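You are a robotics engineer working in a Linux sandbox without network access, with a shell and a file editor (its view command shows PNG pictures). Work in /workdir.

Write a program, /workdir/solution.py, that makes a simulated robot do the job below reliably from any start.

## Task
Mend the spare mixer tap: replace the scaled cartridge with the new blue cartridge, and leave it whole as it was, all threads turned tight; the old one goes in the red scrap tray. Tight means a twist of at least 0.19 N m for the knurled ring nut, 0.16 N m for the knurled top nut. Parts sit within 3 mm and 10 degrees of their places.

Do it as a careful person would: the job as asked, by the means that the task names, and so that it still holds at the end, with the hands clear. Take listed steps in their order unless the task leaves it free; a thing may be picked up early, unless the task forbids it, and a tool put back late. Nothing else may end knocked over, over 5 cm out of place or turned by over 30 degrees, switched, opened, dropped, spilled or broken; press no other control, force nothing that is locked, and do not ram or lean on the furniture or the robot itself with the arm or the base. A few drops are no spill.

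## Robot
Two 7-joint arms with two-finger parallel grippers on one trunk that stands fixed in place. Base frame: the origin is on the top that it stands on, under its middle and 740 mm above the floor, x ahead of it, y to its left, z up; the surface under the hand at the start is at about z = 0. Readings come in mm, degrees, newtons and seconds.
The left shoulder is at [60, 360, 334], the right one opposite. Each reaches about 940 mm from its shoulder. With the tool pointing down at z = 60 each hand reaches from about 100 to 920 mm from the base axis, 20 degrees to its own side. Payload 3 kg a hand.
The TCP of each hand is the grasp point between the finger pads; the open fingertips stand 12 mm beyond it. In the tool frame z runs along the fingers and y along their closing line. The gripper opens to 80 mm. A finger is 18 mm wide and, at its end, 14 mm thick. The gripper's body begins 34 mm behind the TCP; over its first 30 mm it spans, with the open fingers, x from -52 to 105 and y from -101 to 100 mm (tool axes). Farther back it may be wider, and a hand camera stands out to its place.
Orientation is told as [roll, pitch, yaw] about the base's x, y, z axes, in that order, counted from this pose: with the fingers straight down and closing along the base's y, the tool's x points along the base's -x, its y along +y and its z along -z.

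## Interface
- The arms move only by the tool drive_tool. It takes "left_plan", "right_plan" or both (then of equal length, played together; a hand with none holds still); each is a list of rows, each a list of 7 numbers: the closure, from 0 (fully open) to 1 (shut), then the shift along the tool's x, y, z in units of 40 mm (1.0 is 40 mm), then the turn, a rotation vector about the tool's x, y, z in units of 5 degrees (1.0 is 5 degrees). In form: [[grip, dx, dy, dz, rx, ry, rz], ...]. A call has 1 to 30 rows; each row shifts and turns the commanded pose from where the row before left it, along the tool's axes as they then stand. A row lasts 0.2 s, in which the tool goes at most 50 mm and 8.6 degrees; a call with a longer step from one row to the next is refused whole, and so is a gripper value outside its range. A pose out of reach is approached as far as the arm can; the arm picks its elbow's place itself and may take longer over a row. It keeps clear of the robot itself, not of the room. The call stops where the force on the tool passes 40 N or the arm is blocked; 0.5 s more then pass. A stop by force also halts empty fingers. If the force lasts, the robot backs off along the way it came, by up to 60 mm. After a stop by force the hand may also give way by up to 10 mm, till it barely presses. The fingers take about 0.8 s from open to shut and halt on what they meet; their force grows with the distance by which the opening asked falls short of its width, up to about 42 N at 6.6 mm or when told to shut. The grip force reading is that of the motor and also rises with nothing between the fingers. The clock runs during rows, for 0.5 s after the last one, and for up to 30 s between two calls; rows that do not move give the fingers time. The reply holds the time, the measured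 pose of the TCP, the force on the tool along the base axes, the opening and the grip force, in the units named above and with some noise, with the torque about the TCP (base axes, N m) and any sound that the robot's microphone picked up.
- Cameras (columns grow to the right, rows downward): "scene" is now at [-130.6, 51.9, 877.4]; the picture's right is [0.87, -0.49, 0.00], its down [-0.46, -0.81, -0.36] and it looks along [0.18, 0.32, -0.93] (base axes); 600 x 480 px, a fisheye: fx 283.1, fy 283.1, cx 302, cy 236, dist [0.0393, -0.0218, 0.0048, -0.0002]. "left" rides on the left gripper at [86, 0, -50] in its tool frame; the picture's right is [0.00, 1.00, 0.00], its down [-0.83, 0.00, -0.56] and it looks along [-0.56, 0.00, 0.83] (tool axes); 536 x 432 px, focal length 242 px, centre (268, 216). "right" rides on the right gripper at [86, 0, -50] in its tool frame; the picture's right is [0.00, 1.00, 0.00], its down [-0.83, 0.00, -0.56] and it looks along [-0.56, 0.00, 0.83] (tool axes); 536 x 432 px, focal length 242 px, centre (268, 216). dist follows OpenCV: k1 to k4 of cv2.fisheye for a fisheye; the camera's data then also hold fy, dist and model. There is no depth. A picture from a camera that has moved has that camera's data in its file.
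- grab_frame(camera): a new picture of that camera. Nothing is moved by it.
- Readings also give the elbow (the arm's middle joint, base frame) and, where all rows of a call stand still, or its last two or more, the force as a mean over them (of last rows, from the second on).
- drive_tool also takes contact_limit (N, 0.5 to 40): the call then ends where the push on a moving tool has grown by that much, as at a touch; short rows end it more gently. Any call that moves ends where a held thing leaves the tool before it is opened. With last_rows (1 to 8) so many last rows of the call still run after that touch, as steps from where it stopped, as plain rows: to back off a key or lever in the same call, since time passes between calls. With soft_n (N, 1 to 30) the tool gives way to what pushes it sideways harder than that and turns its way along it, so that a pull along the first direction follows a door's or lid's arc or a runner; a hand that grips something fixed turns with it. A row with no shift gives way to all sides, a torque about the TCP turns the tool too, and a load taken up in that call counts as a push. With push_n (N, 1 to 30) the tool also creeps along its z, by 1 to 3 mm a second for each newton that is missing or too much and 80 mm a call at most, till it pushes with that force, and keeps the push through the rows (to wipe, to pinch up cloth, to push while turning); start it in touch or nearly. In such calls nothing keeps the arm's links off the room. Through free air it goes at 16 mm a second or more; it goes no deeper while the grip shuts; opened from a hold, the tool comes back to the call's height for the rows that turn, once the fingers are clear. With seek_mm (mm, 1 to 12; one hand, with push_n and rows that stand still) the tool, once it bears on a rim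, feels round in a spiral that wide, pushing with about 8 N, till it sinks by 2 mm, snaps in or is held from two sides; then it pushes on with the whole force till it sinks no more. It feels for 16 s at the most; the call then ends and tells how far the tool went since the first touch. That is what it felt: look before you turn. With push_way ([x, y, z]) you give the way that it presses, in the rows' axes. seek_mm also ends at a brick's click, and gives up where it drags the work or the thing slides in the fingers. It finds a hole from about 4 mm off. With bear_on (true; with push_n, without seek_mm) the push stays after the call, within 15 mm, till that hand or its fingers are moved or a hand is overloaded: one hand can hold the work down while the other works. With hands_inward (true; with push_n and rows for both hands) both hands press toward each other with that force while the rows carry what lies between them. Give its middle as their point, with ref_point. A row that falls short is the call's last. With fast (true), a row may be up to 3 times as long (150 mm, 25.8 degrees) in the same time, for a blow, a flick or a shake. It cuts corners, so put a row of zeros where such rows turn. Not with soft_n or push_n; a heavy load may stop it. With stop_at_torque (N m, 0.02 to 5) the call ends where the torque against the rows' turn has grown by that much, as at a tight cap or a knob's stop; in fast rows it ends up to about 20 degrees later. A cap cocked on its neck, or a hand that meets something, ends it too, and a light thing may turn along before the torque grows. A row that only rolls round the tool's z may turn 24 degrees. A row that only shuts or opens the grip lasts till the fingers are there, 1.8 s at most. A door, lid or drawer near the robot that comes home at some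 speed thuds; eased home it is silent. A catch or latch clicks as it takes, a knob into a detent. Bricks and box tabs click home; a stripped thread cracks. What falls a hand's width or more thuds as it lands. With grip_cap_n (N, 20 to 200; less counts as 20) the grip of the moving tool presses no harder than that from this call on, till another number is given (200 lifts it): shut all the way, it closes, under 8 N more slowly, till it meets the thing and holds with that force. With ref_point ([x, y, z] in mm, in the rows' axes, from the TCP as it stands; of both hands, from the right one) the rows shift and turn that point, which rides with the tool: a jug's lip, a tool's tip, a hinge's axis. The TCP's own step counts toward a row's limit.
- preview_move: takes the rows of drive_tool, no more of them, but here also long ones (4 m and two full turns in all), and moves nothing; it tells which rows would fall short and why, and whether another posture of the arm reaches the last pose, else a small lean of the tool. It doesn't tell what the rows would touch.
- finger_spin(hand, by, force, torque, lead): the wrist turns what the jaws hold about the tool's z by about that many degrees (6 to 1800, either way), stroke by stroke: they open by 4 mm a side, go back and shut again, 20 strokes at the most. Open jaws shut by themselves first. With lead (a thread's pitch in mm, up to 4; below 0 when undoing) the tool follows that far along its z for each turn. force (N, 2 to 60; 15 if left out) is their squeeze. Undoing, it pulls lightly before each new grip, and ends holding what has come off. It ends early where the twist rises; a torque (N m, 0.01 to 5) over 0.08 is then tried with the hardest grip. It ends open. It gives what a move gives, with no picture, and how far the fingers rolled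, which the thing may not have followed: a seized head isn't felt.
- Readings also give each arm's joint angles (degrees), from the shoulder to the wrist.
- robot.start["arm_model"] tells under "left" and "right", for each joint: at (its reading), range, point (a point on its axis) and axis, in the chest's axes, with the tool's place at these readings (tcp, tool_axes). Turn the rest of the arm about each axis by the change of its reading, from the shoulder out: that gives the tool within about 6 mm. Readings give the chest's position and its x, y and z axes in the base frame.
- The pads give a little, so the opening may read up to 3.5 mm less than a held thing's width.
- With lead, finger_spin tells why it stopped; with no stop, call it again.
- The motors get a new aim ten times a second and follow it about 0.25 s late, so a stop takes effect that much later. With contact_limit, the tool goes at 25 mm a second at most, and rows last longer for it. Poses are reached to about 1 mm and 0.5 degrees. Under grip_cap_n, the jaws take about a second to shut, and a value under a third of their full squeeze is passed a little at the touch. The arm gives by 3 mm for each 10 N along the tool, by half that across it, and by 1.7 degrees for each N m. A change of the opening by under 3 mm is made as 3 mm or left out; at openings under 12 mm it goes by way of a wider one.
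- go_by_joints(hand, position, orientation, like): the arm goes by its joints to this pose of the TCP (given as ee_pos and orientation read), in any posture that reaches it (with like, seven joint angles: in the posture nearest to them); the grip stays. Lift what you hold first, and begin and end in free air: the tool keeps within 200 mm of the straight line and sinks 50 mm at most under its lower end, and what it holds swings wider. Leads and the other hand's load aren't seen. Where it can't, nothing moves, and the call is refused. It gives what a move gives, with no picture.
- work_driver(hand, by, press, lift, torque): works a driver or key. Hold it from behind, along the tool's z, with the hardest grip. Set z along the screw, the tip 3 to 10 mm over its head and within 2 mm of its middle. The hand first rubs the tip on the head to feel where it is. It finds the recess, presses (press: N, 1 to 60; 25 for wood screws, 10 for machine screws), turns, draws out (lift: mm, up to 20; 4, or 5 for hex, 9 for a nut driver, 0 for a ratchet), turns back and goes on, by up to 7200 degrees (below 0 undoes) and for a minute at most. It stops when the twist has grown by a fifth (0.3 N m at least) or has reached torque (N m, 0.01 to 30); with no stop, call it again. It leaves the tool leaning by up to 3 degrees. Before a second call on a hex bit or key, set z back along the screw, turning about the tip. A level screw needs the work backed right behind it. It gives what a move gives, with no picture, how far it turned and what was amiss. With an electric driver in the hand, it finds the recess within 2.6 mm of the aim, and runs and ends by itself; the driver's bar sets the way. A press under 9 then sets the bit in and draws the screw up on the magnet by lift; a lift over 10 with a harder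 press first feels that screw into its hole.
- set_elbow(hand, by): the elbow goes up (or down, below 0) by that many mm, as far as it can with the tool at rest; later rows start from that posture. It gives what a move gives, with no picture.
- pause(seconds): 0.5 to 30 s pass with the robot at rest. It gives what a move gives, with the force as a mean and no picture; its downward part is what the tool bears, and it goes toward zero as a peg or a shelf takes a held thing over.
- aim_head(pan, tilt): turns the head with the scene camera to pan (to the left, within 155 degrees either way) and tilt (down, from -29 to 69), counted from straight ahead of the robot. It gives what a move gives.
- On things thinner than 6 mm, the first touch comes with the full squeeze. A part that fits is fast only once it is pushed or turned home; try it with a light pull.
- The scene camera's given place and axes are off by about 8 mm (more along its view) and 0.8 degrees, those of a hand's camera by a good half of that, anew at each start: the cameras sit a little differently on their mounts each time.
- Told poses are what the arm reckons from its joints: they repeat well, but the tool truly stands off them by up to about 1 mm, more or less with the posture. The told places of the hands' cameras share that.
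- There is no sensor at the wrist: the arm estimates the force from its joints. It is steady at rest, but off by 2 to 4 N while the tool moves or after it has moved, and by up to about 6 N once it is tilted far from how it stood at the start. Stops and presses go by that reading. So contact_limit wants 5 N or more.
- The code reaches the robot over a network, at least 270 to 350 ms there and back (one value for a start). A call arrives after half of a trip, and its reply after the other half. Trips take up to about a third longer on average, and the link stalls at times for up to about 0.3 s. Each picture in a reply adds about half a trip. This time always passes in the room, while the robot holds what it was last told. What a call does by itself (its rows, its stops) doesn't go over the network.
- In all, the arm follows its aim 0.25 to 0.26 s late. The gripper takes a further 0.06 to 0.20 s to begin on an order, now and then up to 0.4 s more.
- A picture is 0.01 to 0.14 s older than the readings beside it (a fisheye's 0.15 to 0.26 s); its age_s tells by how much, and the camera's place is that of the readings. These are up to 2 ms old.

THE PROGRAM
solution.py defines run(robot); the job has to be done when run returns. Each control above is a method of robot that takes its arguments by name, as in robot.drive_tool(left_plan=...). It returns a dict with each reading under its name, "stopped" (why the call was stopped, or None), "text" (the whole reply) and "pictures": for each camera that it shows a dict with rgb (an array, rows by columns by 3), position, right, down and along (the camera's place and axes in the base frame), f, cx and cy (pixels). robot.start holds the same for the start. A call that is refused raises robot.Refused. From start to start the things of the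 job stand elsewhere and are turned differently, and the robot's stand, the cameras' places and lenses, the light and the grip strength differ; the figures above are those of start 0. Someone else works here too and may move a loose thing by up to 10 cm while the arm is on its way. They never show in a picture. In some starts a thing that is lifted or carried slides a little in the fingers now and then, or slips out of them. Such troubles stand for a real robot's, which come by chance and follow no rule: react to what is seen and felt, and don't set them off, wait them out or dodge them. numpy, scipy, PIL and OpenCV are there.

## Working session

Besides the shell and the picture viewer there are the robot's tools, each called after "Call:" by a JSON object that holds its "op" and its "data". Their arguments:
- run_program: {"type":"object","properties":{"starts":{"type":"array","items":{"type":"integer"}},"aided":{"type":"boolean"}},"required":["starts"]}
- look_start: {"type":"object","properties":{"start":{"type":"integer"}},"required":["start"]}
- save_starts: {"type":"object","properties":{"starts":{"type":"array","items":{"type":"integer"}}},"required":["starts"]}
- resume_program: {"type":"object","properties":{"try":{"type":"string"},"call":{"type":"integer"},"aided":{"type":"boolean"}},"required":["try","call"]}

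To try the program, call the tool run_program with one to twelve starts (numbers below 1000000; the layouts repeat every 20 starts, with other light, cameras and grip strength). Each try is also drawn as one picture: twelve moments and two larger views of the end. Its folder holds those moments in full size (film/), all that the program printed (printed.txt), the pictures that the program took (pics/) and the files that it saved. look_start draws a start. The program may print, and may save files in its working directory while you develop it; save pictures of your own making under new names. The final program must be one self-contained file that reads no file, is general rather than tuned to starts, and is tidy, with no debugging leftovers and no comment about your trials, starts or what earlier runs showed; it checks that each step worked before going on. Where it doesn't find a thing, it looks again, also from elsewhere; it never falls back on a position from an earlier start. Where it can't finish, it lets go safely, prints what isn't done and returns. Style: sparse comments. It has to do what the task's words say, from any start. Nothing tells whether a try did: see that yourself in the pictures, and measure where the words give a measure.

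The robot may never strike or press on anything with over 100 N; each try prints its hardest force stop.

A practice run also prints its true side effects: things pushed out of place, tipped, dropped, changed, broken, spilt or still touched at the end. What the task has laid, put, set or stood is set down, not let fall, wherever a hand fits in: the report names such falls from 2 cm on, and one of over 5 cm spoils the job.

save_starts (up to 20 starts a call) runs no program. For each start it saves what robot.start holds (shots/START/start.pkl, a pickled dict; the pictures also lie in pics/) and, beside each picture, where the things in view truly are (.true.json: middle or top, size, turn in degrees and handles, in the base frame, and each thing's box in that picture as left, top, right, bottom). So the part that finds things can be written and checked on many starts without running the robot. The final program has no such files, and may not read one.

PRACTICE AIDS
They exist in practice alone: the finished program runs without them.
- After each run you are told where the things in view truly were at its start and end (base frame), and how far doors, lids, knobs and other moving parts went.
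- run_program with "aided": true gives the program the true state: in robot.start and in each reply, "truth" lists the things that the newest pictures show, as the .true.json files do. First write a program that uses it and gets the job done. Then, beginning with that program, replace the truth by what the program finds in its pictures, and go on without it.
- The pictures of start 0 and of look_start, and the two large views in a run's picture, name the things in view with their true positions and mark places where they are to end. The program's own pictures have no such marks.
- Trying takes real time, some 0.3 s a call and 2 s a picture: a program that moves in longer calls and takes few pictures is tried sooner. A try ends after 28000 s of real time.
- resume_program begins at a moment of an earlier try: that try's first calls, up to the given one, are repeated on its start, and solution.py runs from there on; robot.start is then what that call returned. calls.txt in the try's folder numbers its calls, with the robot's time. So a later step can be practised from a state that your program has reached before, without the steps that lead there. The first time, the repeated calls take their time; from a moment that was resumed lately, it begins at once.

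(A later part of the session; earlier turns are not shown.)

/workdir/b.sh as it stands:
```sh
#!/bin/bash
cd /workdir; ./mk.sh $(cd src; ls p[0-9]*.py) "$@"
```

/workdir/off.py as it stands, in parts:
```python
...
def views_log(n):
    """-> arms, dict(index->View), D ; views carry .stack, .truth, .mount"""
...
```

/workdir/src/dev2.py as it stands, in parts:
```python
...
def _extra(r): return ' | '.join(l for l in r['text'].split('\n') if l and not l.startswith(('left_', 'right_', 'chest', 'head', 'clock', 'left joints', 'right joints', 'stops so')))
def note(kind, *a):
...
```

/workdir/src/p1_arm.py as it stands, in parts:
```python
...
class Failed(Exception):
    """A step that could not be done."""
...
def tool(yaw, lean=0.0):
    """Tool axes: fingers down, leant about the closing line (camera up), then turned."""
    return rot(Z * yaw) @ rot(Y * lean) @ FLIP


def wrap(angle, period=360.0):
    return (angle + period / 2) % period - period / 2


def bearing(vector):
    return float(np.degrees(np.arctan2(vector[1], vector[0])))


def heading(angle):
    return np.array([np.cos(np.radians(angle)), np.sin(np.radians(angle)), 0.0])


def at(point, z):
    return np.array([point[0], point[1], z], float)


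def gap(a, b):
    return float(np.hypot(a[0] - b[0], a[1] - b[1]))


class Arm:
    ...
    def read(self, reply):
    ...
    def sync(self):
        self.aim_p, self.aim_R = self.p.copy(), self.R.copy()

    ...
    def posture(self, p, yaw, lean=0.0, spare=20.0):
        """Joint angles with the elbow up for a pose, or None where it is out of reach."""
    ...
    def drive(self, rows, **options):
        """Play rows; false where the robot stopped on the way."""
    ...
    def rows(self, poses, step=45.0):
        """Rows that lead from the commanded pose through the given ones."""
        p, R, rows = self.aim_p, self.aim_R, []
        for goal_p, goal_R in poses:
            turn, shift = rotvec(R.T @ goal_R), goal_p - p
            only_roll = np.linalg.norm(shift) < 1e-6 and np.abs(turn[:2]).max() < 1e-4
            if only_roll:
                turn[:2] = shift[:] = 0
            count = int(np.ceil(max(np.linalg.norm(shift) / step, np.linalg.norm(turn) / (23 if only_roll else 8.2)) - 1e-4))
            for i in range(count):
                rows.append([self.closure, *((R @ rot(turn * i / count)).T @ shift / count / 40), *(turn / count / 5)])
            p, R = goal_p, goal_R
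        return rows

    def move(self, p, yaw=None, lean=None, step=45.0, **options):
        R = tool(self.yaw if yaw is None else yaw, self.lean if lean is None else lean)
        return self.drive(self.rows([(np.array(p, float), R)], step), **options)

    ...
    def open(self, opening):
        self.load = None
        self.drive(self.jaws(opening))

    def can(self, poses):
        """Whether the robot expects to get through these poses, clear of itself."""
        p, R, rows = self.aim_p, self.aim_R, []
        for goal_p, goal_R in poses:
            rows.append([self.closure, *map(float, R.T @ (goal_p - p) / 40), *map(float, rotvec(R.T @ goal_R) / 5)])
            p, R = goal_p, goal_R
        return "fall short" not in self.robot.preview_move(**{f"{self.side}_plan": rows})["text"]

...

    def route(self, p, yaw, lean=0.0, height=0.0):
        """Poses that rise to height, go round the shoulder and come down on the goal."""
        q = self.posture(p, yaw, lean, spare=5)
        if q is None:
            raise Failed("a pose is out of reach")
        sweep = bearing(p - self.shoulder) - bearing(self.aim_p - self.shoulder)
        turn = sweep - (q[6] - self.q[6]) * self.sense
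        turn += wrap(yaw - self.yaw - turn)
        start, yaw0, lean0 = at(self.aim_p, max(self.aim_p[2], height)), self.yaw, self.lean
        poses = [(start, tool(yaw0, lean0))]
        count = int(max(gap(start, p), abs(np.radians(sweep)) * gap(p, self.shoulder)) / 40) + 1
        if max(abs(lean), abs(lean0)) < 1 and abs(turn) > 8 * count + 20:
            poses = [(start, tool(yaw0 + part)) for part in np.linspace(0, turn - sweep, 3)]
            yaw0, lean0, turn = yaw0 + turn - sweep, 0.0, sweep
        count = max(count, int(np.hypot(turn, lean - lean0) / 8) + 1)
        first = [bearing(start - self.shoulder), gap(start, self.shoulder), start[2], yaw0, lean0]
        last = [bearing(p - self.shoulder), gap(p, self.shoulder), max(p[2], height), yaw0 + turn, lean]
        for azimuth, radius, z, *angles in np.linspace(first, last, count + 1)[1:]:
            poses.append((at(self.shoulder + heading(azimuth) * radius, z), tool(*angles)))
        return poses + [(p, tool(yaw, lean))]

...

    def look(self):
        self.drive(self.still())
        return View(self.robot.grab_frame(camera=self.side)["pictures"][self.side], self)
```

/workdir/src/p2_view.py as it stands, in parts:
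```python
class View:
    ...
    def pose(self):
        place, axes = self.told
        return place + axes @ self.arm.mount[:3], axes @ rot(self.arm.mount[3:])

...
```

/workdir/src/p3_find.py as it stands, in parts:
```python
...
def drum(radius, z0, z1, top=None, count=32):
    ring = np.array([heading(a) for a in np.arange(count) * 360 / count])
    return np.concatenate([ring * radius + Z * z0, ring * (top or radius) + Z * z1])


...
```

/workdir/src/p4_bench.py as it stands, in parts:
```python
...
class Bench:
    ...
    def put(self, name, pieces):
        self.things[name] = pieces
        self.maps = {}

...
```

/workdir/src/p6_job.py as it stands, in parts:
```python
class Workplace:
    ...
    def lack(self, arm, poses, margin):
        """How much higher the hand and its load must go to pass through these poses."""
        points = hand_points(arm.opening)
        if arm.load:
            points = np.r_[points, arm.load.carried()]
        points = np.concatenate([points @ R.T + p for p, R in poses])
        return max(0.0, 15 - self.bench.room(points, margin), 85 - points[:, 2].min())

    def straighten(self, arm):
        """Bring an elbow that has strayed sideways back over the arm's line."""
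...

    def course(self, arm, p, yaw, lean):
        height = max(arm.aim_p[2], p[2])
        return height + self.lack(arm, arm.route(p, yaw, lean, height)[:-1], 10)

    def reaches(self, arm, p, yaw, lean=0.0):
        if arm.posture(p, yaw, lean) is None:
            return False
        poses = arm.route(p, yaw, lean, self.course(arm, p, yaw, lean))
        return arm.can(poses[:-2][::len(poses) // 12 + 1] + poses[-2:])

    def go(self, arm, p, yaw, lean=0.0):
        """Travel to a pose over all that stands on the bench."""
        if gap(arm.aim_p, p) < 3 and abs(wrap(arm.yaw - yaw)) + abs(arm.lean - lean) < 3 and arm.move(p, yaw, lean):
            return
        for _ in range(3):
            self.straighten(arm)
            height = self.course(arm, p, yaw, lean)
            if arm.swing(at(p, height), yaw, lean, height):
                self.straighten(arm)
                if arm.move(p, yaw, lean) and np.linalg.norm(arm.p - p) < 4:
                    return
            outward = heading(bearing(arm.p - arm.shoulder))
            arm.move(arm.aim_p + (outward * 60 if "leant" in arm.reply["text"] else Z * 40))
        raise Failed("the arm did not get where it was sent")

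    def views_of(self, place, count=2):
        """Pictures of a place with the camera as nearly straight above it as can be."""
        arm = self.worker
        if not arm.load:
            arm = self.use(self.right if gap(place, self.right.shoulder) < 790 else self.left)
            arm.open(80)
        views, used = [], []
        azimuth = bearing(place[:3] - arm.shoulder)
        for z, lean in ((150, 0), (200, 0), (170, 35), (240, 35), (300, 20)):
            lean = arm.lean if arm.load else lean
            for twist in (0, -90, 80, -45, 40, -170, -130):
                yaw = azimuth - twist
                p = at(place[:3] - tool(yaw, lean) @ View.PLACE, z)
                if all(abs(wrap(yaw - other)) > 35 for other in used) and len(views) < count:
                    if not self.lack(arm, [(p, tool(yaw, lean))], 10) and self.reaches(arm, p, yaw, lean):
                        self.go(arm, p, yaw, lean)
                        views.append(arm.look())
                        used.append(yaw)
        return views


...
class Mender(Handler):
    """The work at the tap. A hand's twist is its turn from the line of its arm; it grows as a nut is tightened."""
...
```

```bash
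cd /workdir; cut -c1-190 runs/026_start43/notes.txt; python3 lg.py 026_start42 -18 0 | cut -c1-260
```

```text
36 survey 0.36 0.69 0.42 0.65 0.41
59 standing top nut 0.6
60 axis [-0.24  0.76 -0.05]
89 hold top nut r at[282.   45.8 169.3] lean0 w22.8 inhand[ 0.2 -0.1  6.3] tilt0 
96 carry top nut r at[189.3 190.5  73.7] lean0 w22.8 inhand[0.3 0.5 5.7] tilt0 
98 down top nut 0.0
102 spy top nut v1 0.75(0.41)e[ 1.4 -0.1] 0.64(0.38)e[10.   0.9] moved1 tilt0
110 hold lever r at[281.5  45.2 131.3] lean-0 w37.2 inhand[ 0.2 -0.5  8.3] tilt4 
115 carry lever r at[150.4 120.4  73.7] lean-0 w37.2 inhand[-0.   0.3  7.7] tilt4 
117 down lever -1.2
121 spy lever v1 1.01(0.54)e[ 0.6 -1.1] moved1 tilt0
121 bar 16 err 1 0.73
128 hold dome r at[281.8  45.4 111.4] lean0 w51.0 inhand[-0.3 -0.2  8.4] tilt0 
133 carry dome r at[400.   39.9  82.6] lean-0 w51.0 inhand[-0.   0.1  8.6] tilt0 
135 down dome 0.1
139 spy dome v1 1.10(0.59)e[-0.4 -0.6] moved0 tilt0
166 hold ring nut r at[282.3  45.8 129.1] lean0 w46.1 inhand[0.6 0.4 6.1] tilt0 
173 carry ring nut r at[370.3 210.3  75.4] lean-0 w46.1 inhand[ 0.3 -0.3  7.4] tilt0 
175 down ring nut -0.6
179 spy ring nut v1 1.49(0.76)e[ 0.3 -0.4] moved0 tilt0
187 hold old cartridge r at[281.6  44.7 120. ] lean-0 w24.7 inhand[-0.7 -0.6 13. ] tilt0 
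194 tray v1 shift6 err[0.2 2.3] 0.51 0.38
195 carry old cartridge r at[280.6 280.9 133.3] lean-0 w24.7 inhand[-0.7 -0.6 13.3] tilt0 
197 down old cartridge 0.3
201 spy old cartridge v1 0.52(0.38)e[-0.5 -1.5] 0.07(0.14)e[15.6 15.8] moved1 tilt0
212 spy new cartridge v2 1.36(0.60)e[-0.2  0.6] moved0 tilt0
212 lug 160 err 1 0.00
218 spy new cartridge v1 0.90(0.50)e[-0.5 -0.4] 0.39(0.18)e[  3.9 -18.4] moved1 tilt0
223 hold new cartridge r at[390.2 -26.9  49.2] lean15 w24.7 inhand[-3.8 -0.3 12.6] tilt0 
231 carry new cartridge r at[282.5  44.4 161.9] lean15 w24.7 inhand[-3.9 -0.2 12.3] tilt0 
232 lower new cartridge h0.5 d[ 0.9 -0.8] F[-1.1 -1.7  1.5] 
238 standing new cartridge -0.3
245 spy ring nut v1 1.50(0.78)e[-0.2 -0.4] 0.36(0.22)e[-93.5  99.3] moved0 tilt0
250 hold ring nut r at[370.2 210.2  14.5] lean-0 w46.1 inhand[ 0.2 -0.2  6.5] tilt0 
256 carry ring nut r at[282.2  45.3 169.5] lean-0 w46.1 inhand[ 0.  -0.3  6.5] tilt0 
257 lower ring nut h-0.1 d[0.2 0.1] F[-0.6 -0.3  0.5] 
280 torque ring nut 0.38 [0.13 0.04 0.13 0.18] -45
282 torque ring nut 0.45 [0.13 0.04 0.13 0.18] -24
287 standing ring nut 0.1
294 spy dome v1 1.13(0.60)e[-0.2  0. ] 0.31(0.15)e[-88.  -77.2] moved0 tilt0
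300 hold dome r at[400.7  39.6  22.2] lean0 w51.0 inhand[-0.5  0.1  8.2] tilt0 
306 carry dome r at[281.6  45.8 177.1] lean0 w51.0 inhand[-0.2  0.4  9.1] tilt0 
307 lower dome h16.1 d[0.1 1. ] F[-0.7 -1.   0.5] 
308 seek dome h0.1 d[-0.  -0.4] F[-0.6  0.   0.6] the right tool went since the first touch: [0.0, -1.1, 0.2] | stopped in row 2 (right hand): it sank and bears again, or is held from two si
310 lower dome h-0.1 d[0.2 0.1] F[-0.7 -0.7  0.9] 
317 press dome h16.0 d[0.3 0.6] F[-1.7  0.   2.9] heard: snap | stopped in row 10 (right hand): the force on the tool changed by as much as was asked; the commanded pose now lies on the row'
317 standing dome -0.3
324 spy lever v1 1.04(0.57)e[ 0.3 -0.8] 0.46(0.23)e[70.3 14.2] moved1 tilt0
324 bar 16 err 1 0.71
329 hold lever r at[150.1 119.6  15. ] lean-0 w37.2 inhand[-0.2  0.   7. ] tilt0 
338 carry lever r at[281.9  44.9 170.2] lean0 w37.2 inhand[-0.1 -0.1  7.2] tilt0 
339 lower lever h0.4 d[ 0.2 -0.2] F[-1.2 -0.6  0.6] 
345 standing lever -0.5
352 spy top nut v1 0.76(0.41)e[ 1.5 -0.3] 0.62(0.36)e[10.1  0.5] moved1 tilt0
357 hold top nut r at[189.1 190.8  13.8] lean0 w22.8 inhand[0.1 0.2 5.8] tilt0 
363 carry top nut r at[281.7  44.8 168.5] lean-0 w22.8 inhand[-0.1  0.3  6.5] tilt0 
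364 lower top nut h-0.3 d[ 0.2 -0.3] F[-0.8  0.2  1.8] 
394 torque top nut 0.28 [0.17 0.13 0.13 0.14 0.04] -40
396 torque top nut 0.2 [0.17 0.13 0.13 0.14 0.04] -3
398 torque top nut 0.31 [0.17 0.13 0.13 0.14 0.04] 0
400 torque top nut 0.37 [0.17 0.13 0.13 0.14 0.04] 28
405 standing top nut 0.1
85 146s r remove:top nut/unscrew:top nut/regrip:top nut/shut:top nut [282.2 345.2 150.5] y-19 w22.9 F[1 0 0] T-0.07 
86 150s r remove:top nut/unscrew:top nut [281.6 344.9 151.3] y-115 w22.9 F[-1 -1 -2] T-0.11 
87 152s r remove:top nut/unscrew:top nut [281.6 344.9 151.3] y-115 w22.9 F[-1  0 -9] T-0.09 
88 157s r remove:top nut/unscrew:top nut/regrip:top nut/settle [282.4 345.2 152.4] y-19 w34.9 F[ 0  0 -1] T-0.03 
89 158s r remove:top nut/unscrew:top nut/regrip:top nut/settle [281.6 345.4 150.9] y-19 w34.9 F[-1  0 -2] T0.00 
90 160s r remove:top nut/unscrew:top nut/regrip:top nut/shut:top nut [281.7 345.4 150.9] y-20 w23.1 F[ 0 -1 -1] T0.01 
91 163s r remove:top nut/unscrew:top nut [281.5 345.2 151.5] y-115 w23.1 F[ 0  1 -1] T-0.06 
92 165s r remove:top nut/unscrew:top nut [281.4 345.3 154.5] y-115 w23.1 F[ 0  1 -2] T-0.07 
93 166s r remove:top nut/unscrew:top nut/feel/move [281.9 345.5 168.7] y-115 w23.1 F[ 1  1 -1] T-0.11 
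94 LOOK remove:top nut/unscrew:top nut/hold:top nut/note:top nut new[161 576  36]y18t0 lev[282 385 123]y-90t4 dome[282 345 103]y-90t0 nut[282 345 162]y54t1 old[281 345 107]y-90t0 tray[282 585  13]y-90t0
95 168s r remove:top nut/clear_tap:top nut/move [281.9 345.3 172. ] y-115 w23.1 F[ 1  1 -1] T-0.11 
96 170s r remove:top nut/clear_tap:top nut [281.4 345.7 172.5] y113 w23.1 F[0 0 0] T-0.17 
97 173s r remove:top nut/lay_aside:top nut/go/swing [255.4 321.8 267.1] y-9 w23.1 F[1 0 0] T0.00 right hand out of reach, approached as far as the arm can: row 10 (row 10: the arm would meet the other arm; s
98 174s r remove:top nut/lay_aside:top nut/go/move [255.4 321.8 266.9] y-9 w23.1 F[1 0 0] T0.02 right hand out of reach, approached as far as the arm can: row 1 (row 1: the arm would meet the other arm; sho
99 175s r remove:top nut/lay_aside:top nut/go/swing [254.6 321.4 267.7] y-9 w23.1 F[ 2  0 -1] T0.00 right hand out of reach, approached as far as the arm can: row 2 (row 2: the arm would meet the other arm; sho
100 176s r remove:top nut/lay_aside:top nut/go/move [254.7 321.4 267.6] y-9 w23.1 F[ 2  0 -1] T0.00 right hand out of reach, approached as far as the arm can: row 1 (row 1: the arm would meet the other arm; sho
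101 177s r remove:top nut/lay_aside:top nut/go/swing [253.9 320.7 267.5] y-9 w23.1 F[ 2 -1  0] T0.07 right hand out of reach, approached as far as the arm can: row 2 (row 2: the arm would meet the other arm; sho
102 178s r remove:top nut/lay_aside:top nut/go/move [253.9 320.6 267.2] y-9 w23.1 F[ 2 -1 -1] T0.06 right hand out of reach, approached as far as the arm can: row 1 (row 1: the arm would meet the other arm; sho
```

```bash
cd /workdir && cat > ed.py <<'EOF'
def sub(f,a,b):
    f='/workdir/src/'+f; s=open(f).read(); assert s.count(a)==1,(f,a,s.count(a)); open(f,'w').write(s.replace(a,b))
def cut(f,a,b,new):
    f='/workdir/src/'+f; s=open(f).read(); assert s.count(a)==1,(f,a,s.count(a)); i=s.index(a); j=s.index(b,i+1); open(f,'w').write(s[:i]+new+s[j:])
EOF
python3 - <<'EOF'
from ed import *
cut('p1_arm.py','    def route(self','    def look(self','''    def route(self, p, yaw, lean, turn_at=None):
        """Poses round the shoulder to a goal; the wrist turns at that share of the way, or else all along it."""
        q = self.posture(p, yaw, lean, spare=5)
        if q is None:
            raise Failed("a pose is out of reach")
        first, last = (np.array([bearing(end - self.shoulder), gap(end, self.shoulder), end[2]]) for end in (self.aim_p, p))
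        sweep, tip = last[0] - first[0], lean - self.lean
        turn = (self.q[6] - q[6]) * self.sense
        turn += wrap(yaw - self.yaw - sweep - turn)
        count = int(max(gap(self.aim_p, p), abs(np.radians(sweep)) * last[1]) / 40) + 1
        if turn_at is None:
            shares = [(way, way) for way in np.linspace(0, 1, max(count, int(np.hypot(turn + sweep, tip) / 8) + 1) + 1)]
        else:
            ways, split = np.linspace(0, 1, count + 1), round(turn_at * count)
            turns = np.linspace(0, 1, int(np.hypot(turn, tip) / (22 if abs(lean) + abs(tip) < 1 else 8)) + 2)
            shares = [(way, 0) for way in ways[:split]] + [(ways[split], t) for t in turns] + [(way, 1) for way in ways[split + 1:]]
        poses = []
        for way, turned in shares:
            azimuth, radius, z = first + (last - first) * way
            poses.append((at(self.shoulder + heading(azimuth) * radius, z),
                          tool(self.yaw + sweep * way + turn * turned, self.lean + tip * turned)))
        return poses

    def follow(self, poses):
        return self.drive(self.rows(poses, 49)) and np.linalg.norm(self.p - poses[-1][0]) < 4

    def swing(self, p, yaw, lean, height):
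        """Go to a pose, all the way at this height at least."""
        poses = self.route(p, yaw, lean, 0 if gap(self.aim_p, p) < 5 else None)
        return self.follow([(at(q, max(q[2], height)), R) for q, R in poses] + [(p, tool(yaw, lean))])

''')
sub('p1_arm.py','''        p, R, rows = self.aim_p, self.aim_R, []
        for goal_p, goal_R in poses:
            rows.append([self.closure, *map''','''        p, R, rows = self.aim_p, self.aim_R, []
        for goal_p, goal_R in poses[:-2][::len(poses) // 26 + 1] + poses[-2:]:
            rows.append([self.closure, *map''')
sub('p1_arm.py','''            only_roll = np.linalg.norm(shift) < 1e-6 and np.abs(turn[:2]).max() < 1e-4
''','''            only_roll = np.linalg.norm(shift) < 1e-3 and np.abs(turn[:2]).max() < 0.05
''')
cut('p6_job.py','    def course(self','    def views_of','''    def course(self, arm, p, yaw, lean):
        """Poses that lead to a goal over all that stands on the bench and clear of the robot, or None."""
        if arm.posture(p, yaw, lean) is None:
            return None
        along, first = arm.route(p, yaw, lean), arm.route(p, yaw, lean, 0)
        routes = sorted([along, first], key=len) + [arm.route(p, yaw, lean, share) for share in (1, 0.5)]
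        for poses in routes:
            need = ndimage.maximum_filter1d([pose[0][2] + self.lack(arm, [pose], 20) for pose in poses], 3)
            heights = np.minimum(np.maximum.accumulate(need), np.maximum.accumulate(need[::-1])[::-1])
            poses = [(at(place, z), R) for (place, R), z in zip(poses, heights)] + [(p, tool(yaw, lean))]
            if arm.can(poses):
                return poses
        return None

    def reaches(self, arm, p, yaw, lean=0.0):
        goal = [(p + Z * 60, tool(yaw, lean)), (p, tool(yaw, lean))]
        return arm.posture(p, yaw, lean) is not None and self.course(arm, p, yaw, lean) is not None

    def go(self, arm, p, yaw, lean=0.0):
        if gap(arm.aim_p, p) < 3 and abs(wrap(arm.yaw - yaw)) + abs(arm.lean - lean) < 3 and arm.move(p, yaw, lean):
            return
        for _ in range(4):
            self.straighten(arm)
            poses = self.course(arm, p, yaw, lean)
            if poses and arm.follow(poses[:-1]):
                self.straighten(arm)
                if arm.follow(poses[-1:]):
                    return
            note("go", str(poses is None), _extra(arm.reply)[:150])
            outward = heading(bearing(arm.p - arm.shoulder)) * np.clip(540 - gap(arm.p, arm.shoulder), -50, 50)
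            arm.move(arm.aim_p + Z * (20 + self.lack(arm, [(arm.aim_p + outward, arm.aim_R)], 20)))
            arm.move(arm.aim_p + outward)
        raise Failed("the arm did not get where it was sent")

''')
sub('p6_job.py','''        goal = [(p + Z * 60, tool(yaw, lean)), (p, tool(yaw, lean))]
        return arm.posture(p, yaw, lean) is not None and self.course(arm, p, yaw, lean) is not None
''','''        return self.course(arm, p, yaw, lean) is not None
''')
EOF
./b.sh dev1.py dev2.py; grep -n "height" src/p1_arm.py | head
```

```text
1439 ../solution.py
239:    def swing(self, p, yaw, lean, height):
240:        """Go to a pose, all the way at this height at least."""
242:        return self.follow([(at(q, max(q[2], height)), R) for q, R in poses] + [(p, tool(yaw, lean))])
```

```bash
cd /workdir && python3 - <<'EOF'
from ed import *
sub('p1_arm.py','''        poses = self.route(p, yaw, lean, 0 if gap(self.aim_p, p) < 5 else None)
''','''        poses = min(self.route(p, yaw, lean), self.route(p, yaw, lean, 0), key=len)
''')
EOF
./b.sh dev1.py dev2.py; cat > t1.py <<'EOF'
from off import *
A,V,D=views_log('026_start42')
class R:
    start=D['start']
    def preview_move(s,**k): print('rows',len(list(k.values())[0])); return {'text':'ok'}
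j=Mender(R()); j.bench.votes[:]=9; j.bench.put('x',[drum(40,0,200)+[300,200,0]])
arm=j.right; arm.read(D['log'][96]['reply']); arm.sync(); arm.pair=j.arms
for p,yaw,lean in [([150,100,74],31,0),([400,100,100],200,15)]:
    t=time.time(); P=j.course(arm,np.array(p,float),yaw,lean); print(time.time()-t,[(int(q[2]),int(bearing(R[:,1])-90)) for q,R in P],len(arm.rows(P,49)))
EOF
python3 t1.py
```

```text
1439 ../solution.py
rows 13
0.03110671043395996 [(172, -246), (172, -254), (180, -261), (194, -269), (206, 83), (206, 75), (206, 68), (195, 60), (181, 53), (100, 45), (97, 38), (97, 31), (74, 31)] 14
rows 13
0.011017560958862305 [(172, -246), (179, -238), (226, -230), (227, -222), (228, -215), (228, -207), (228, -199), (228, -191), (187, -183), (187, -175), (187, -167), (187, -160), (100, -160)] 15
```

Call:
{"op": "run_program", "data": {"starts": [42,60,64,65,66,67,68,70], "aided": true}}

```text
start 42: the program ran to its end; ended at 1354 s after 754 calls; force stops 0; side effects: none; picture: runs/027_start42/film.png
truly, at the start (base frame, mm): loose chrome lever middle [282.0, 385.0, 125.0], turned -90.0 degrees; chrome dome middle [282.0, 345.0, 103.0], turned -90.0 degrees; knurled top nut middle [282.0, 345.0, 141.0], turned -90.0 degrees; mend scrap top [282.0, 585.0, 4.0], turned -90.0 degrees; vent tube middle [462.0, 83.0, 51.0], turned 90.0 degrees; vent tube middle [462.0, 145.0, 51.0], turned 90.0 degrees; tap leaflet middle [628.0, 493.0, 133.0], turned -90.0 degrees; vent tube middle [462.0, 207.0, 51.0], turned 90.0 degrees; yellow baby bottle middle [357.0, 117.0, 55.0], turned -50.0 degrees; vent stand middle [462.0, 145.0, 23.0], turned -90.0 degrees; green baby bottle middle [357.0, 200.0, 55.0], turned -70.0 degrees; baby bottle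 leaflet middle [631.0, -105.0, 133.0], turned -90.0 degrees; red scrap tray middle [282.0, 585.0, 13.0], turned -90.0 degrees
truly, at the end (base frame, mm): blue cartridge middle [281.0, 345.0, 107.0], turned -87.0 degrees; loose chrome lever middle [280.0, 384.0, 125.0], turned -87.0 degrees; knurled ring nut middle [282.0, 345.0, 100.0], turned 1.0 degrees; chrome dome middle [282.0, 345.0, 103.0], turned -89.0 degrees; knurled top nut middle [282.0, 345.0, 141.0], turned 53.0 degrees; scaled cartridge middle [280.0, 587.0, 40.0], turned -50.0 degrees; mend scrap top [282.0, 585.0, 4.0], turned -90.0 degrees; yellow hood middle [247.0, 207.0, 23.0], turned 90.0 degrees; green baby bottle middle [357.0, 200.0, 55.0], turned -70.0 degrees; yellow baby bottle middle [357.0, 117.0, 55.0], turned -50.0 degrees; pink collar middle [247.0, 129.0, 10.0], turned 90.0 degrees; red scrap tray middle [282.0, 585.0, 13.0], turned -90.0 degrees; vent stand middle [462.0, 145.0, 23.0], turned -90.0 degrees; vent tube middle [462.0, 83.0, 51.0], turned 90.0 degrees; teat middle [247.0, 51.0, 19.0], turned 90.0 degrees; tap leaflet middle [628.0, 493.0, 133.0], turned -90.0 degrees

start 60: the program ran to its end; ended at 891 s after 501 calls; force stops 1, the hardest at 40 N; side effects: none; picture: runs/027_start60/film.png
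truly, at the start (base frame, mm): blue cartridge middle [309.0, 180.0, 36.0], turned 177.0 degrees; loose chrome lever middle [232.0, 35.0, 125.0], turned -90.0 degrees; chrome dome middle [232.0, -5.0, 103.0], turned -90.0 degrees; knurled top nut middle [232.0, -5.0, 141.0], turned -90.0 degrees; mend scrap top [88.0, 142.0, 4.0], turned 17.0 degrees; vent tube middle [412.0, -143.0, 51.0], turned 90.0 degrees; vent tube middle [412.0, -205.0, 51.0], turned 90.0 degrees; vent tube middle [412.0, -267.0, 51.0], turned 90.0 degrees; baby bottle leaflet middle [581.0, -455.0, 133.0], turned -90.0 degrees; tap leaflet middle [520.0, 120.0, 133.0], turned -94.0 degrees; vent stand middle [412.0, -205.0, 23.0], turned -90.0 degrees
truly, at the end (base frame, mm): loose chrome lever middle [233.0, 34.0, 125.0], turned -93.0 degrees; chrome dome middle [232.0, -5.0, 103.0], turned -90.0 degrees; knurled top nut middle [232.0, -5.0, 141.0], turned 120.0 degrees; scaled cartridge middle [90.0, 139.0, 40.0], turned -50.0 degrees; mend scrap top [88.0, 142.0, 4.0], turned 17.0 degrees; yellow hood middle [197.0, -143.0, 23.0], turned 90.0 degrees; green baby bottle middle [307.0, -150.0, 55.0], turned -70.0 degrees; vent tube middle [412.0, -143.0, 51.0], turned 90.0 degrees; red scrap tray middle [88.0, 142.0, 13.0], turned 17.0 degrees; pink collar middle [197.0, -221.0, 10.0], turned 90.0 degrees; vent stand middle [412.0, -205.0, 23.0], turned -90.0 degrees; tap leaflet middle [520.0, 120.0, 133.0], turned -94.0 degrees; vent tube middle [412.0, -267.0, 51.0], turned 90.0 degrees; teat middle [197.0, -299.0, 19.0], turned 90.0 degrees; green hood middle [197.0, -377.0, 23.0], turned 90.0 degrees

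start 64: the program ran to its end; ended at 911 s after 476 calls; force stops 0; side effects: none; picture: runs/027_start64/film.png
truly, at the start (base frame, mm): blue cartridge middle [370.0, 187.0, 36.0], turned 107.0 degrees; loose chrome lever middle [282.0, 135.0, 125.0], turned -90.0 degrees; chrome dome middle [282.0, 95.0, 103.0], turned -90.0 degrees; knurled top nut middle [282.0, 95.0, 141.0], turned -90.0 degrees; mend scrap top [198.0, 279.0, 4.0], turned 81.0 degrees; pan support middle [347.0, 650.0, 22.0], turned -70.0 degrees; vent tube middle [462.0, -43.0, 51.0], turned 90.0 degrees; vent tube middle [462.0, -105.0, 51.0], turned 90.0 degrees; vent tube middle [462.0, -167.0, 51.0], turned 90.0 degrees; tap leaflet middle [616.0, 197.0, 133.0], turned -88.0 degrees; green baby bottle middle [357.0, -50.0, 55.0], turned -70.0 degrees; vent stand middle [462.0, -105.0, 23.0], turned -90.0 degrees; yellow baby bottle middle [357.0, -133.0, 55.0], turned -50.0 degrees
truly, at the end (base frame, mm): loose chrome lever middle [282.0, 134.0, 125.0], turned -91.0 degrees; chrome dome middle [282.0, 95.0, 103.0], turned -90.0 degrees; knurled top nut middle [282.0, 95.0, 141.0], turned 126.0 degrees; scaled cartridge middle [216.0, 275.0, 40.0], turned -30.0 degrees; mend scrap top [198.0, 279.0, 4.0], turned 81.0 degrees; green baby bottle middle [357.0, -50.0, 55.0], turned -70.0 degrees; yellow hood middle [247.0, -43.0, 23.0], turned 90.0 degrees; red scrap tray middle [198.0, 279.0, 13.0], turned 81.0 degrees; yellow baby bottle middle [357.0, -133.0, 55.0], turned -50.0 degrees; pink collar middle [247.0, -121.0, 10.0], turned 90.0 degrees; teat middle [247.0, -199.0, 19.0], turned 90.0 degrees; tap leaflet middle [616.0, 197.0, 133.0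], turned -88.0 degrees; green hood middle [247.0, -277.0, 23.0], turned 90.0 degrees

start 65: the program ran to its end; ended at 810 s after 453 calls; force stops 0; side effects: none; picture: runs/027_start65/film.png
truly, at the start (base frame, mm): blue cartridge middle [366.0, 163.0, 36.0], turned 161.0 degrees; loose chrome lever middle [282.0, 85.0, 125.0], turned -90.0 degrees; chrome dome middle [282.0, 45.0, 103.0], turned -90.0 degrees; knurled top nut middle [282.0, 45.0, 141.0], turned -90.0 degrees; mend scrap top [217.0, 238.0, 4.0], turned -173.0 degrees; vent tube middle [462.0, -93.0, 51.0], turned 90.0 degrees; vent tube middle [462.0, -155.0, 51.0], turned 90.0 degrees; vent tube middle [462.0, -217.0, 51.0], turned 90.0 degrees; tap leaflet middle [612.0, 176.0, 133.0], turned -86.0 degrees; green baby bottle middle [357.0, -100.0, 55.0], turned -70.0 degrees; vent stand middle [462.0, -155.0, 23.0], turned -90.0 degrees; pan support middle [347.0, 600.0, 22.0], turned -70.0 degrees; yellow baby bottle middle [357.0, -183.0, 55.0], turned -50.0 degrees
truly, at the end (base frame, mm): loose chrome lever middle [284.0, 84.0, 125.0], turned -94.0 degrees; chrome dome middle [282.0, 45.0, 103.0], turned -90.0 degrees; knurled top nut middle [282.0, 45.0, 141.0], turned 127.0 degrees; scaled cartridge middle [217.0, 239.0, 40.0], turned -30.0 degrees; mend scrap top [217.0, 238.0, 4.0], turned -173.0 degrees; green baby bottle middle [357.0, -100.0, 55.0], turned -70.0 degrees; yellow hood middle [247.0, -93.0, 23.0], turned 90.0 degrees; vent tube middle [462.0, -93.0, 51.0], turned 90.0 degrees; red scrap tray middle [217.0, 238.0, 13.0], turned -173.0 degrees; yellow baby bottle middle [357.0, -183.0, 55.0], turned -50.0 degrees; vent tube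 middle [462.0, -155.0, 51.0], turned 90.0 degrees; pink collar middle [247.0, -171.0, 10.0], turned 90.0 degrees; vent stand middle [462.0, -155.0, 23.0], turned -90.0 degrees; teat middle [247.0, -249.0, 19.0], turned 90.0 degrees; tap leaflet middle [612.0, 176.0, 133.0], turned -86.0 degrees; green hood middle [247.0, -327.0, 23.0], turned 90.0 degrees

start 66: the program ran to its end; ended at 809 s after 446 calls; force stops 0; side effects: none; picture: runs/027_start66/film.png
truly, at the start (base frame, mm): blue cartridge middle [180.0, 105.0, 36.0], turned -81.0 degrees; loose chrome lever middle [282.0, 85.0, 125.0], turned -90.0 degrees; chrome dome middle [282.0, 45.0, 103.0], turned -90.0 degrees; knurled top nut middle [282.0, 45.0, 141.0], turned -90.0 degrees; mend scrap top [282.0, 285.0, 4.0], turned -90.0 degrees; pan support middle [347.0, 600.0, 22.0], turned -70.0 degrees; vent tube middle [462.0, -93.0, 51.0], turned 90.0 degrees; tap leaflet middle [613.0, 240.0, 133.0], turned -93.0 degrees; vent tube middle [462.0, -155.0, 51.0], turned 90.0 degrees; vent tube middle [462.0, -217.0, 51.0], turned 90.0 degrees; vent stand middle [462.0, -155.0, 23.0], turned -90.0 degrees; green baby bottle middle [357.0, -100.0, 55.0], turned -70.0 degrees; red scrap tray middle [282.0, 285.0, 13.0], turned -90.0 degrees
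truly, at the end (base frame, mm): loose chrome lever middle [282.0, 84.0, 125.0], turned -91.0 degrees; chrome dome middle [282.0, 45.0, 103.0], turned -91.0 degrees; knurled top nut middle [282.0, 45.0, 141.0], turned 125.0 degrees; scaled cartridge middle [281.0, 283.0, 40.0], turned -70.0 degrees; mend scrap top [282.0, 285.0, 4.0], turned -90.0 degrees; green baby bottle middle [357.0, -100.0, 55.0], turned -70.0 degrees; yellow hood middle [247.0, -93.0, 23.0], turned 90.0 degrees; vent tube middle [462.0, -93.0, 51.0], turned 90.0 degrees; yellow baby bottle middle [357.0, -183.0, 55.0], turned -50.0 degrees; vent tube middle [462.0, -155.0, 51.0], turned 90.0 degrees; pink collar middle [247.0, -171.0, 10.0], turned 90.0 degrees; red scrap tray middle [282.0, 285.0, 13.0], turned -90.0 degrees; vent stand middle [462.0, -155.0, 23.0], turned -90.0 degrees; vent tube middle [462.0, -217.0, 51.0], turned 90.0 degrees; teat middle [247.0, -249.0, 19.0], turned 90.0 degrees; tap leaflet middle [613.0, 240.0, 133.0], turned -93.0 degrees

start 67: the program ran to its end; ended at 1309 s after 763 calls; force stops 0; side effects: none; picture: runs/027_start67/film.png
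truly, at the start (base frame, mm): blue cartridge middle [384.0, 281.0, 36.0], turned 162.0 degrees; loose chrome lever middle [282.0, 385.0, 125.0], turned -90.0 degrees; chrome dome middle [282.0, 345.0, 103.0], turned -90.0 degrees; knurled top nut middle [282.0, 345.0, 141.0], turned -90.0 degrees; vent tube middle [462.0, 83.0, 51.0], turned 90.0 degrees; tap leaflet middle [560.0, 505.0, 133.0], turned -81.0 degrees; vent tube middle [462.0, 145.0, 51.0], turned 90.0 degrees; baby bottle leaflet middle [631.0, -105.0, 133.0], turned -90.0 degrees; vent tube middle [462.0, 207.0, 51.0], turned 90.0 degrees; yellow baby bottle middle [357.0, 117.0, 55.0], turned -50.0 degrees; vent stand middle [462.0, 145.0, 23.0], turned -90.0 degrees; green baby bottle middle [357.0, 200.0, 55.0], turned -70.0 degrees; bottle holder middle [357.0, -105.0, 16.0], turned -90.0 degrees; red scrap tray middle [208.0, 570.0, 13.0], turned 87.0 degrees; green hood middle [247.0, -27.0, 23.0], turned 90.0 degrees
truly, at the end (base frame, mm): loose chrome lever middle [282.0, 384.0, 125.0], turned -90.0 degrees; chrome dome middle [282.0, 345.0, 103.0], turned -90.0 degrees; knurled top nut middle [282.0, 345.0, 141.0], turned 125.0 degrees; scaled cartridge middle [208.0, 568.0, 40.0], turned -30.0 degrees; mend scrap top [208.0, 570.0, 4.0], turned 87.0 degrees; yellow hood middle [247.0, 207.0, 23.0], turned 90.0 degrees; green baby bottle middle [357.0, 200.0, 55.0], turned -70.0 degrees; vent tube middle [462.0, 207.0, 51.0], turned 90.0 degrees; yellow baby bottle middle [357.0, 117.0, 55.0], turned -50.0 degrees; pink collar middle [247.0, 129.0, 10.0], turned 90.0 degrees; vent tube middle [462.0, 145.0, 51.0], turned 90.0 degrees; red scrap tray middle [208.0, 570.0, 13.0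], turned 87.0 degrees; vent stand middle [462.0, 145.0, 23.0], turned -90.0 degrees; tap leaflet middle [560.0, 505.0, 133.0], turned -81.0 degrees; teat middle [247.0, 51.0, 19.0], turned 90.0 degrees; green hood middle [247.0, -27.0, 23.0], turned 90.0 degrees

start 68: the program ran to its end; ended at 835 s after 454 calls; force stops 0; side effects: none; picture: runs/027_start68/film.png
truly, at the start (base frame, mm): blue cartridge middle [103.0, 178.0, 36.0], turned -69.0 degrees; loose chrome lever middle [232.0, 85.0, 125.0], turned -90.0 degrees; chrome dome middle [232.0, 45.0, 103.0], turned -90.0 degrees; knurled top nut middle [232.0, 45.0, 141.0], turned -90.0 degrees; mend scrap top [232.0, 285.0, 4.0], turned -90.0 degrees; tap leaflet middle [472.0, 177.0, 133.0], turned -103.0 degrees; vent tube middle [412.0, -93.0, 51.0], turned 90.0 degrees; vent tube middle [412.0, -155.0, 51.0], turned 90.0 degrees; green baby bottle middle [307.0, -100.0, 55.0], turned -70.0 degrees; vent tube middle [412.0, -217.0, 51.0], turned 90.0 degrees; vent stand middle [412.0, -155.0, 23.0], turned -90.0 degrees; pan support middle [297.0, 600.0, 22.0], turned -70.0 degrees; yellow baby bottle middle [307.0, -183.0, 55.0], turned -50.0 degrees
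truly, at the end (base frame, mm): loose chrome lever middle [232.0, 84.0, 125.0], turned -91.0 degrees; chrome dome middle [232.0, 45.0, 103.0], turned -91.0 degrees; knurled top nut middle [232.0, 45.0, 141.0], turned 119.0 degrees; scaled cartridge middle [230.0, 282.0, 40.0], turned -40.0 degrees; mend scrap top [232.0, 285.0, 4.0], turned -90.0 degrees; yellow hood middle [197.0, -93.0, 23.0], turned 90.0 degrees; green baby bottle middle [307.0, -100.0, 55.0], turned -70.0 degrees; pink collar middle [197.0, -171.0, 10.0], turned 90.0 degrees; tap leaflet middle [494.0, 188.0, 133.0], turned -99.0 degrees; red scrap tray middle [232.0, 285.0, 13.0], turned -90.0 degrees; vent stand middle [412.0, -155.0, 23.0], turned -90.0 degrees; vent tube middle [412.0, -217.0, 51.0], turned 90.0 degrees; teat middle [197.0, -249.0, 19.0], turned 90.0 degrees; green hood middle [197.0, -327.0, 23.0], turned 90.0 degrees

start 70: the program ran to its end; ended at 432 s after 260 calls; force stops 0; side effects: none; picture: runs/027_start70/film.png
truly, at the start (base frame, mm): blue cartridge middle [199.0, 222.0, 36.0], turned -51.0 degrees; loose chrome lever middle [232.0, 135.0, 125.0], turned -90.0 degrees; chrome dome middle [232.0, 95.0, 103.0], turned -90.0 degrees; knurled top nut middle [232.0, 95.0, 141.0], turned -90.0 degrees; mend scrap top [232.0, 335.0, 4.0], turned -90.0 degrees; tap leaflet middle [580.0, 278.0, 133.0], turned -89.0 degrees; vent tube middle [412.0, -43.0, 51.0], turned 90.0 degrees; vent tube middle [412.0, -105.0, 51.0], turned 90.0 degrees; vent stand middle [412.0, -105.0, 23.0], turned -90.0 degrees; vent tube middle [412.0, -167.0, 51.0], turned 90.0 degrees; green baby bottle middle [307.0, -50.0, 55.0], turned -70.0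 degrees; red scrap tray middle [232.0, 335.0, 13.0], turned -90.0 degrees; pan support middle [297.0, 650.0, 22.0], turned -70.0 degrees; yellow baby bottle middle [307.0, -133.0, 55.0], turned -50.0 degrees
truly, at the end (base frame, mm): blue cartridge middle [199.0, 222.0, 36.0], turned -51.0 degrees; loose chrome lever middle [399.0, 129.0, 8.0], turned -135.0 degrees; knurled ring nut middle [141.0, 161.0, 8.0], turned -90.0 degrees; chrome dome middle [323.0, 183.0, 14.0], turned 113.0 degrees; knurled top nut middle [321.0, 171.0, 8.0], turned 145.0 degrees; scaled cartridge middle [229.0, 331.0, 40.0], turned -19.0 degrees; mend scrap top [232.0, 335.0, 4.0], turned -90.0 degrees; red scrap tray middle [232.0, 335.0, 13.0], turned -90.0 degrees; tap leaflet middle [580.0, 278.0, 133.0], turned -89.0 degrees; green baby bottle middle [307.0, -50.0, 55.0], turned -70.0 degrees; yellow hood middle [197.0, -43.0, 23.0], turned 90.0 degrees; vent tube middle [412.0, -43.0, 51.0], turned 90.0 degrees; pan support middle [297.0, 650.0, 22.0], turned -70.0 degrees; vent tube middle [412.0, -105.0, 51.0], turned 90.0 degrees; yellow baby bottle middle [307.0, -133.0, 55.0], turned -50.0 degrees; vent stand middle [412.0, -105.0, 23.0], turned -90.0 degrees
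Not done: the new cartridge cannot be reached
```

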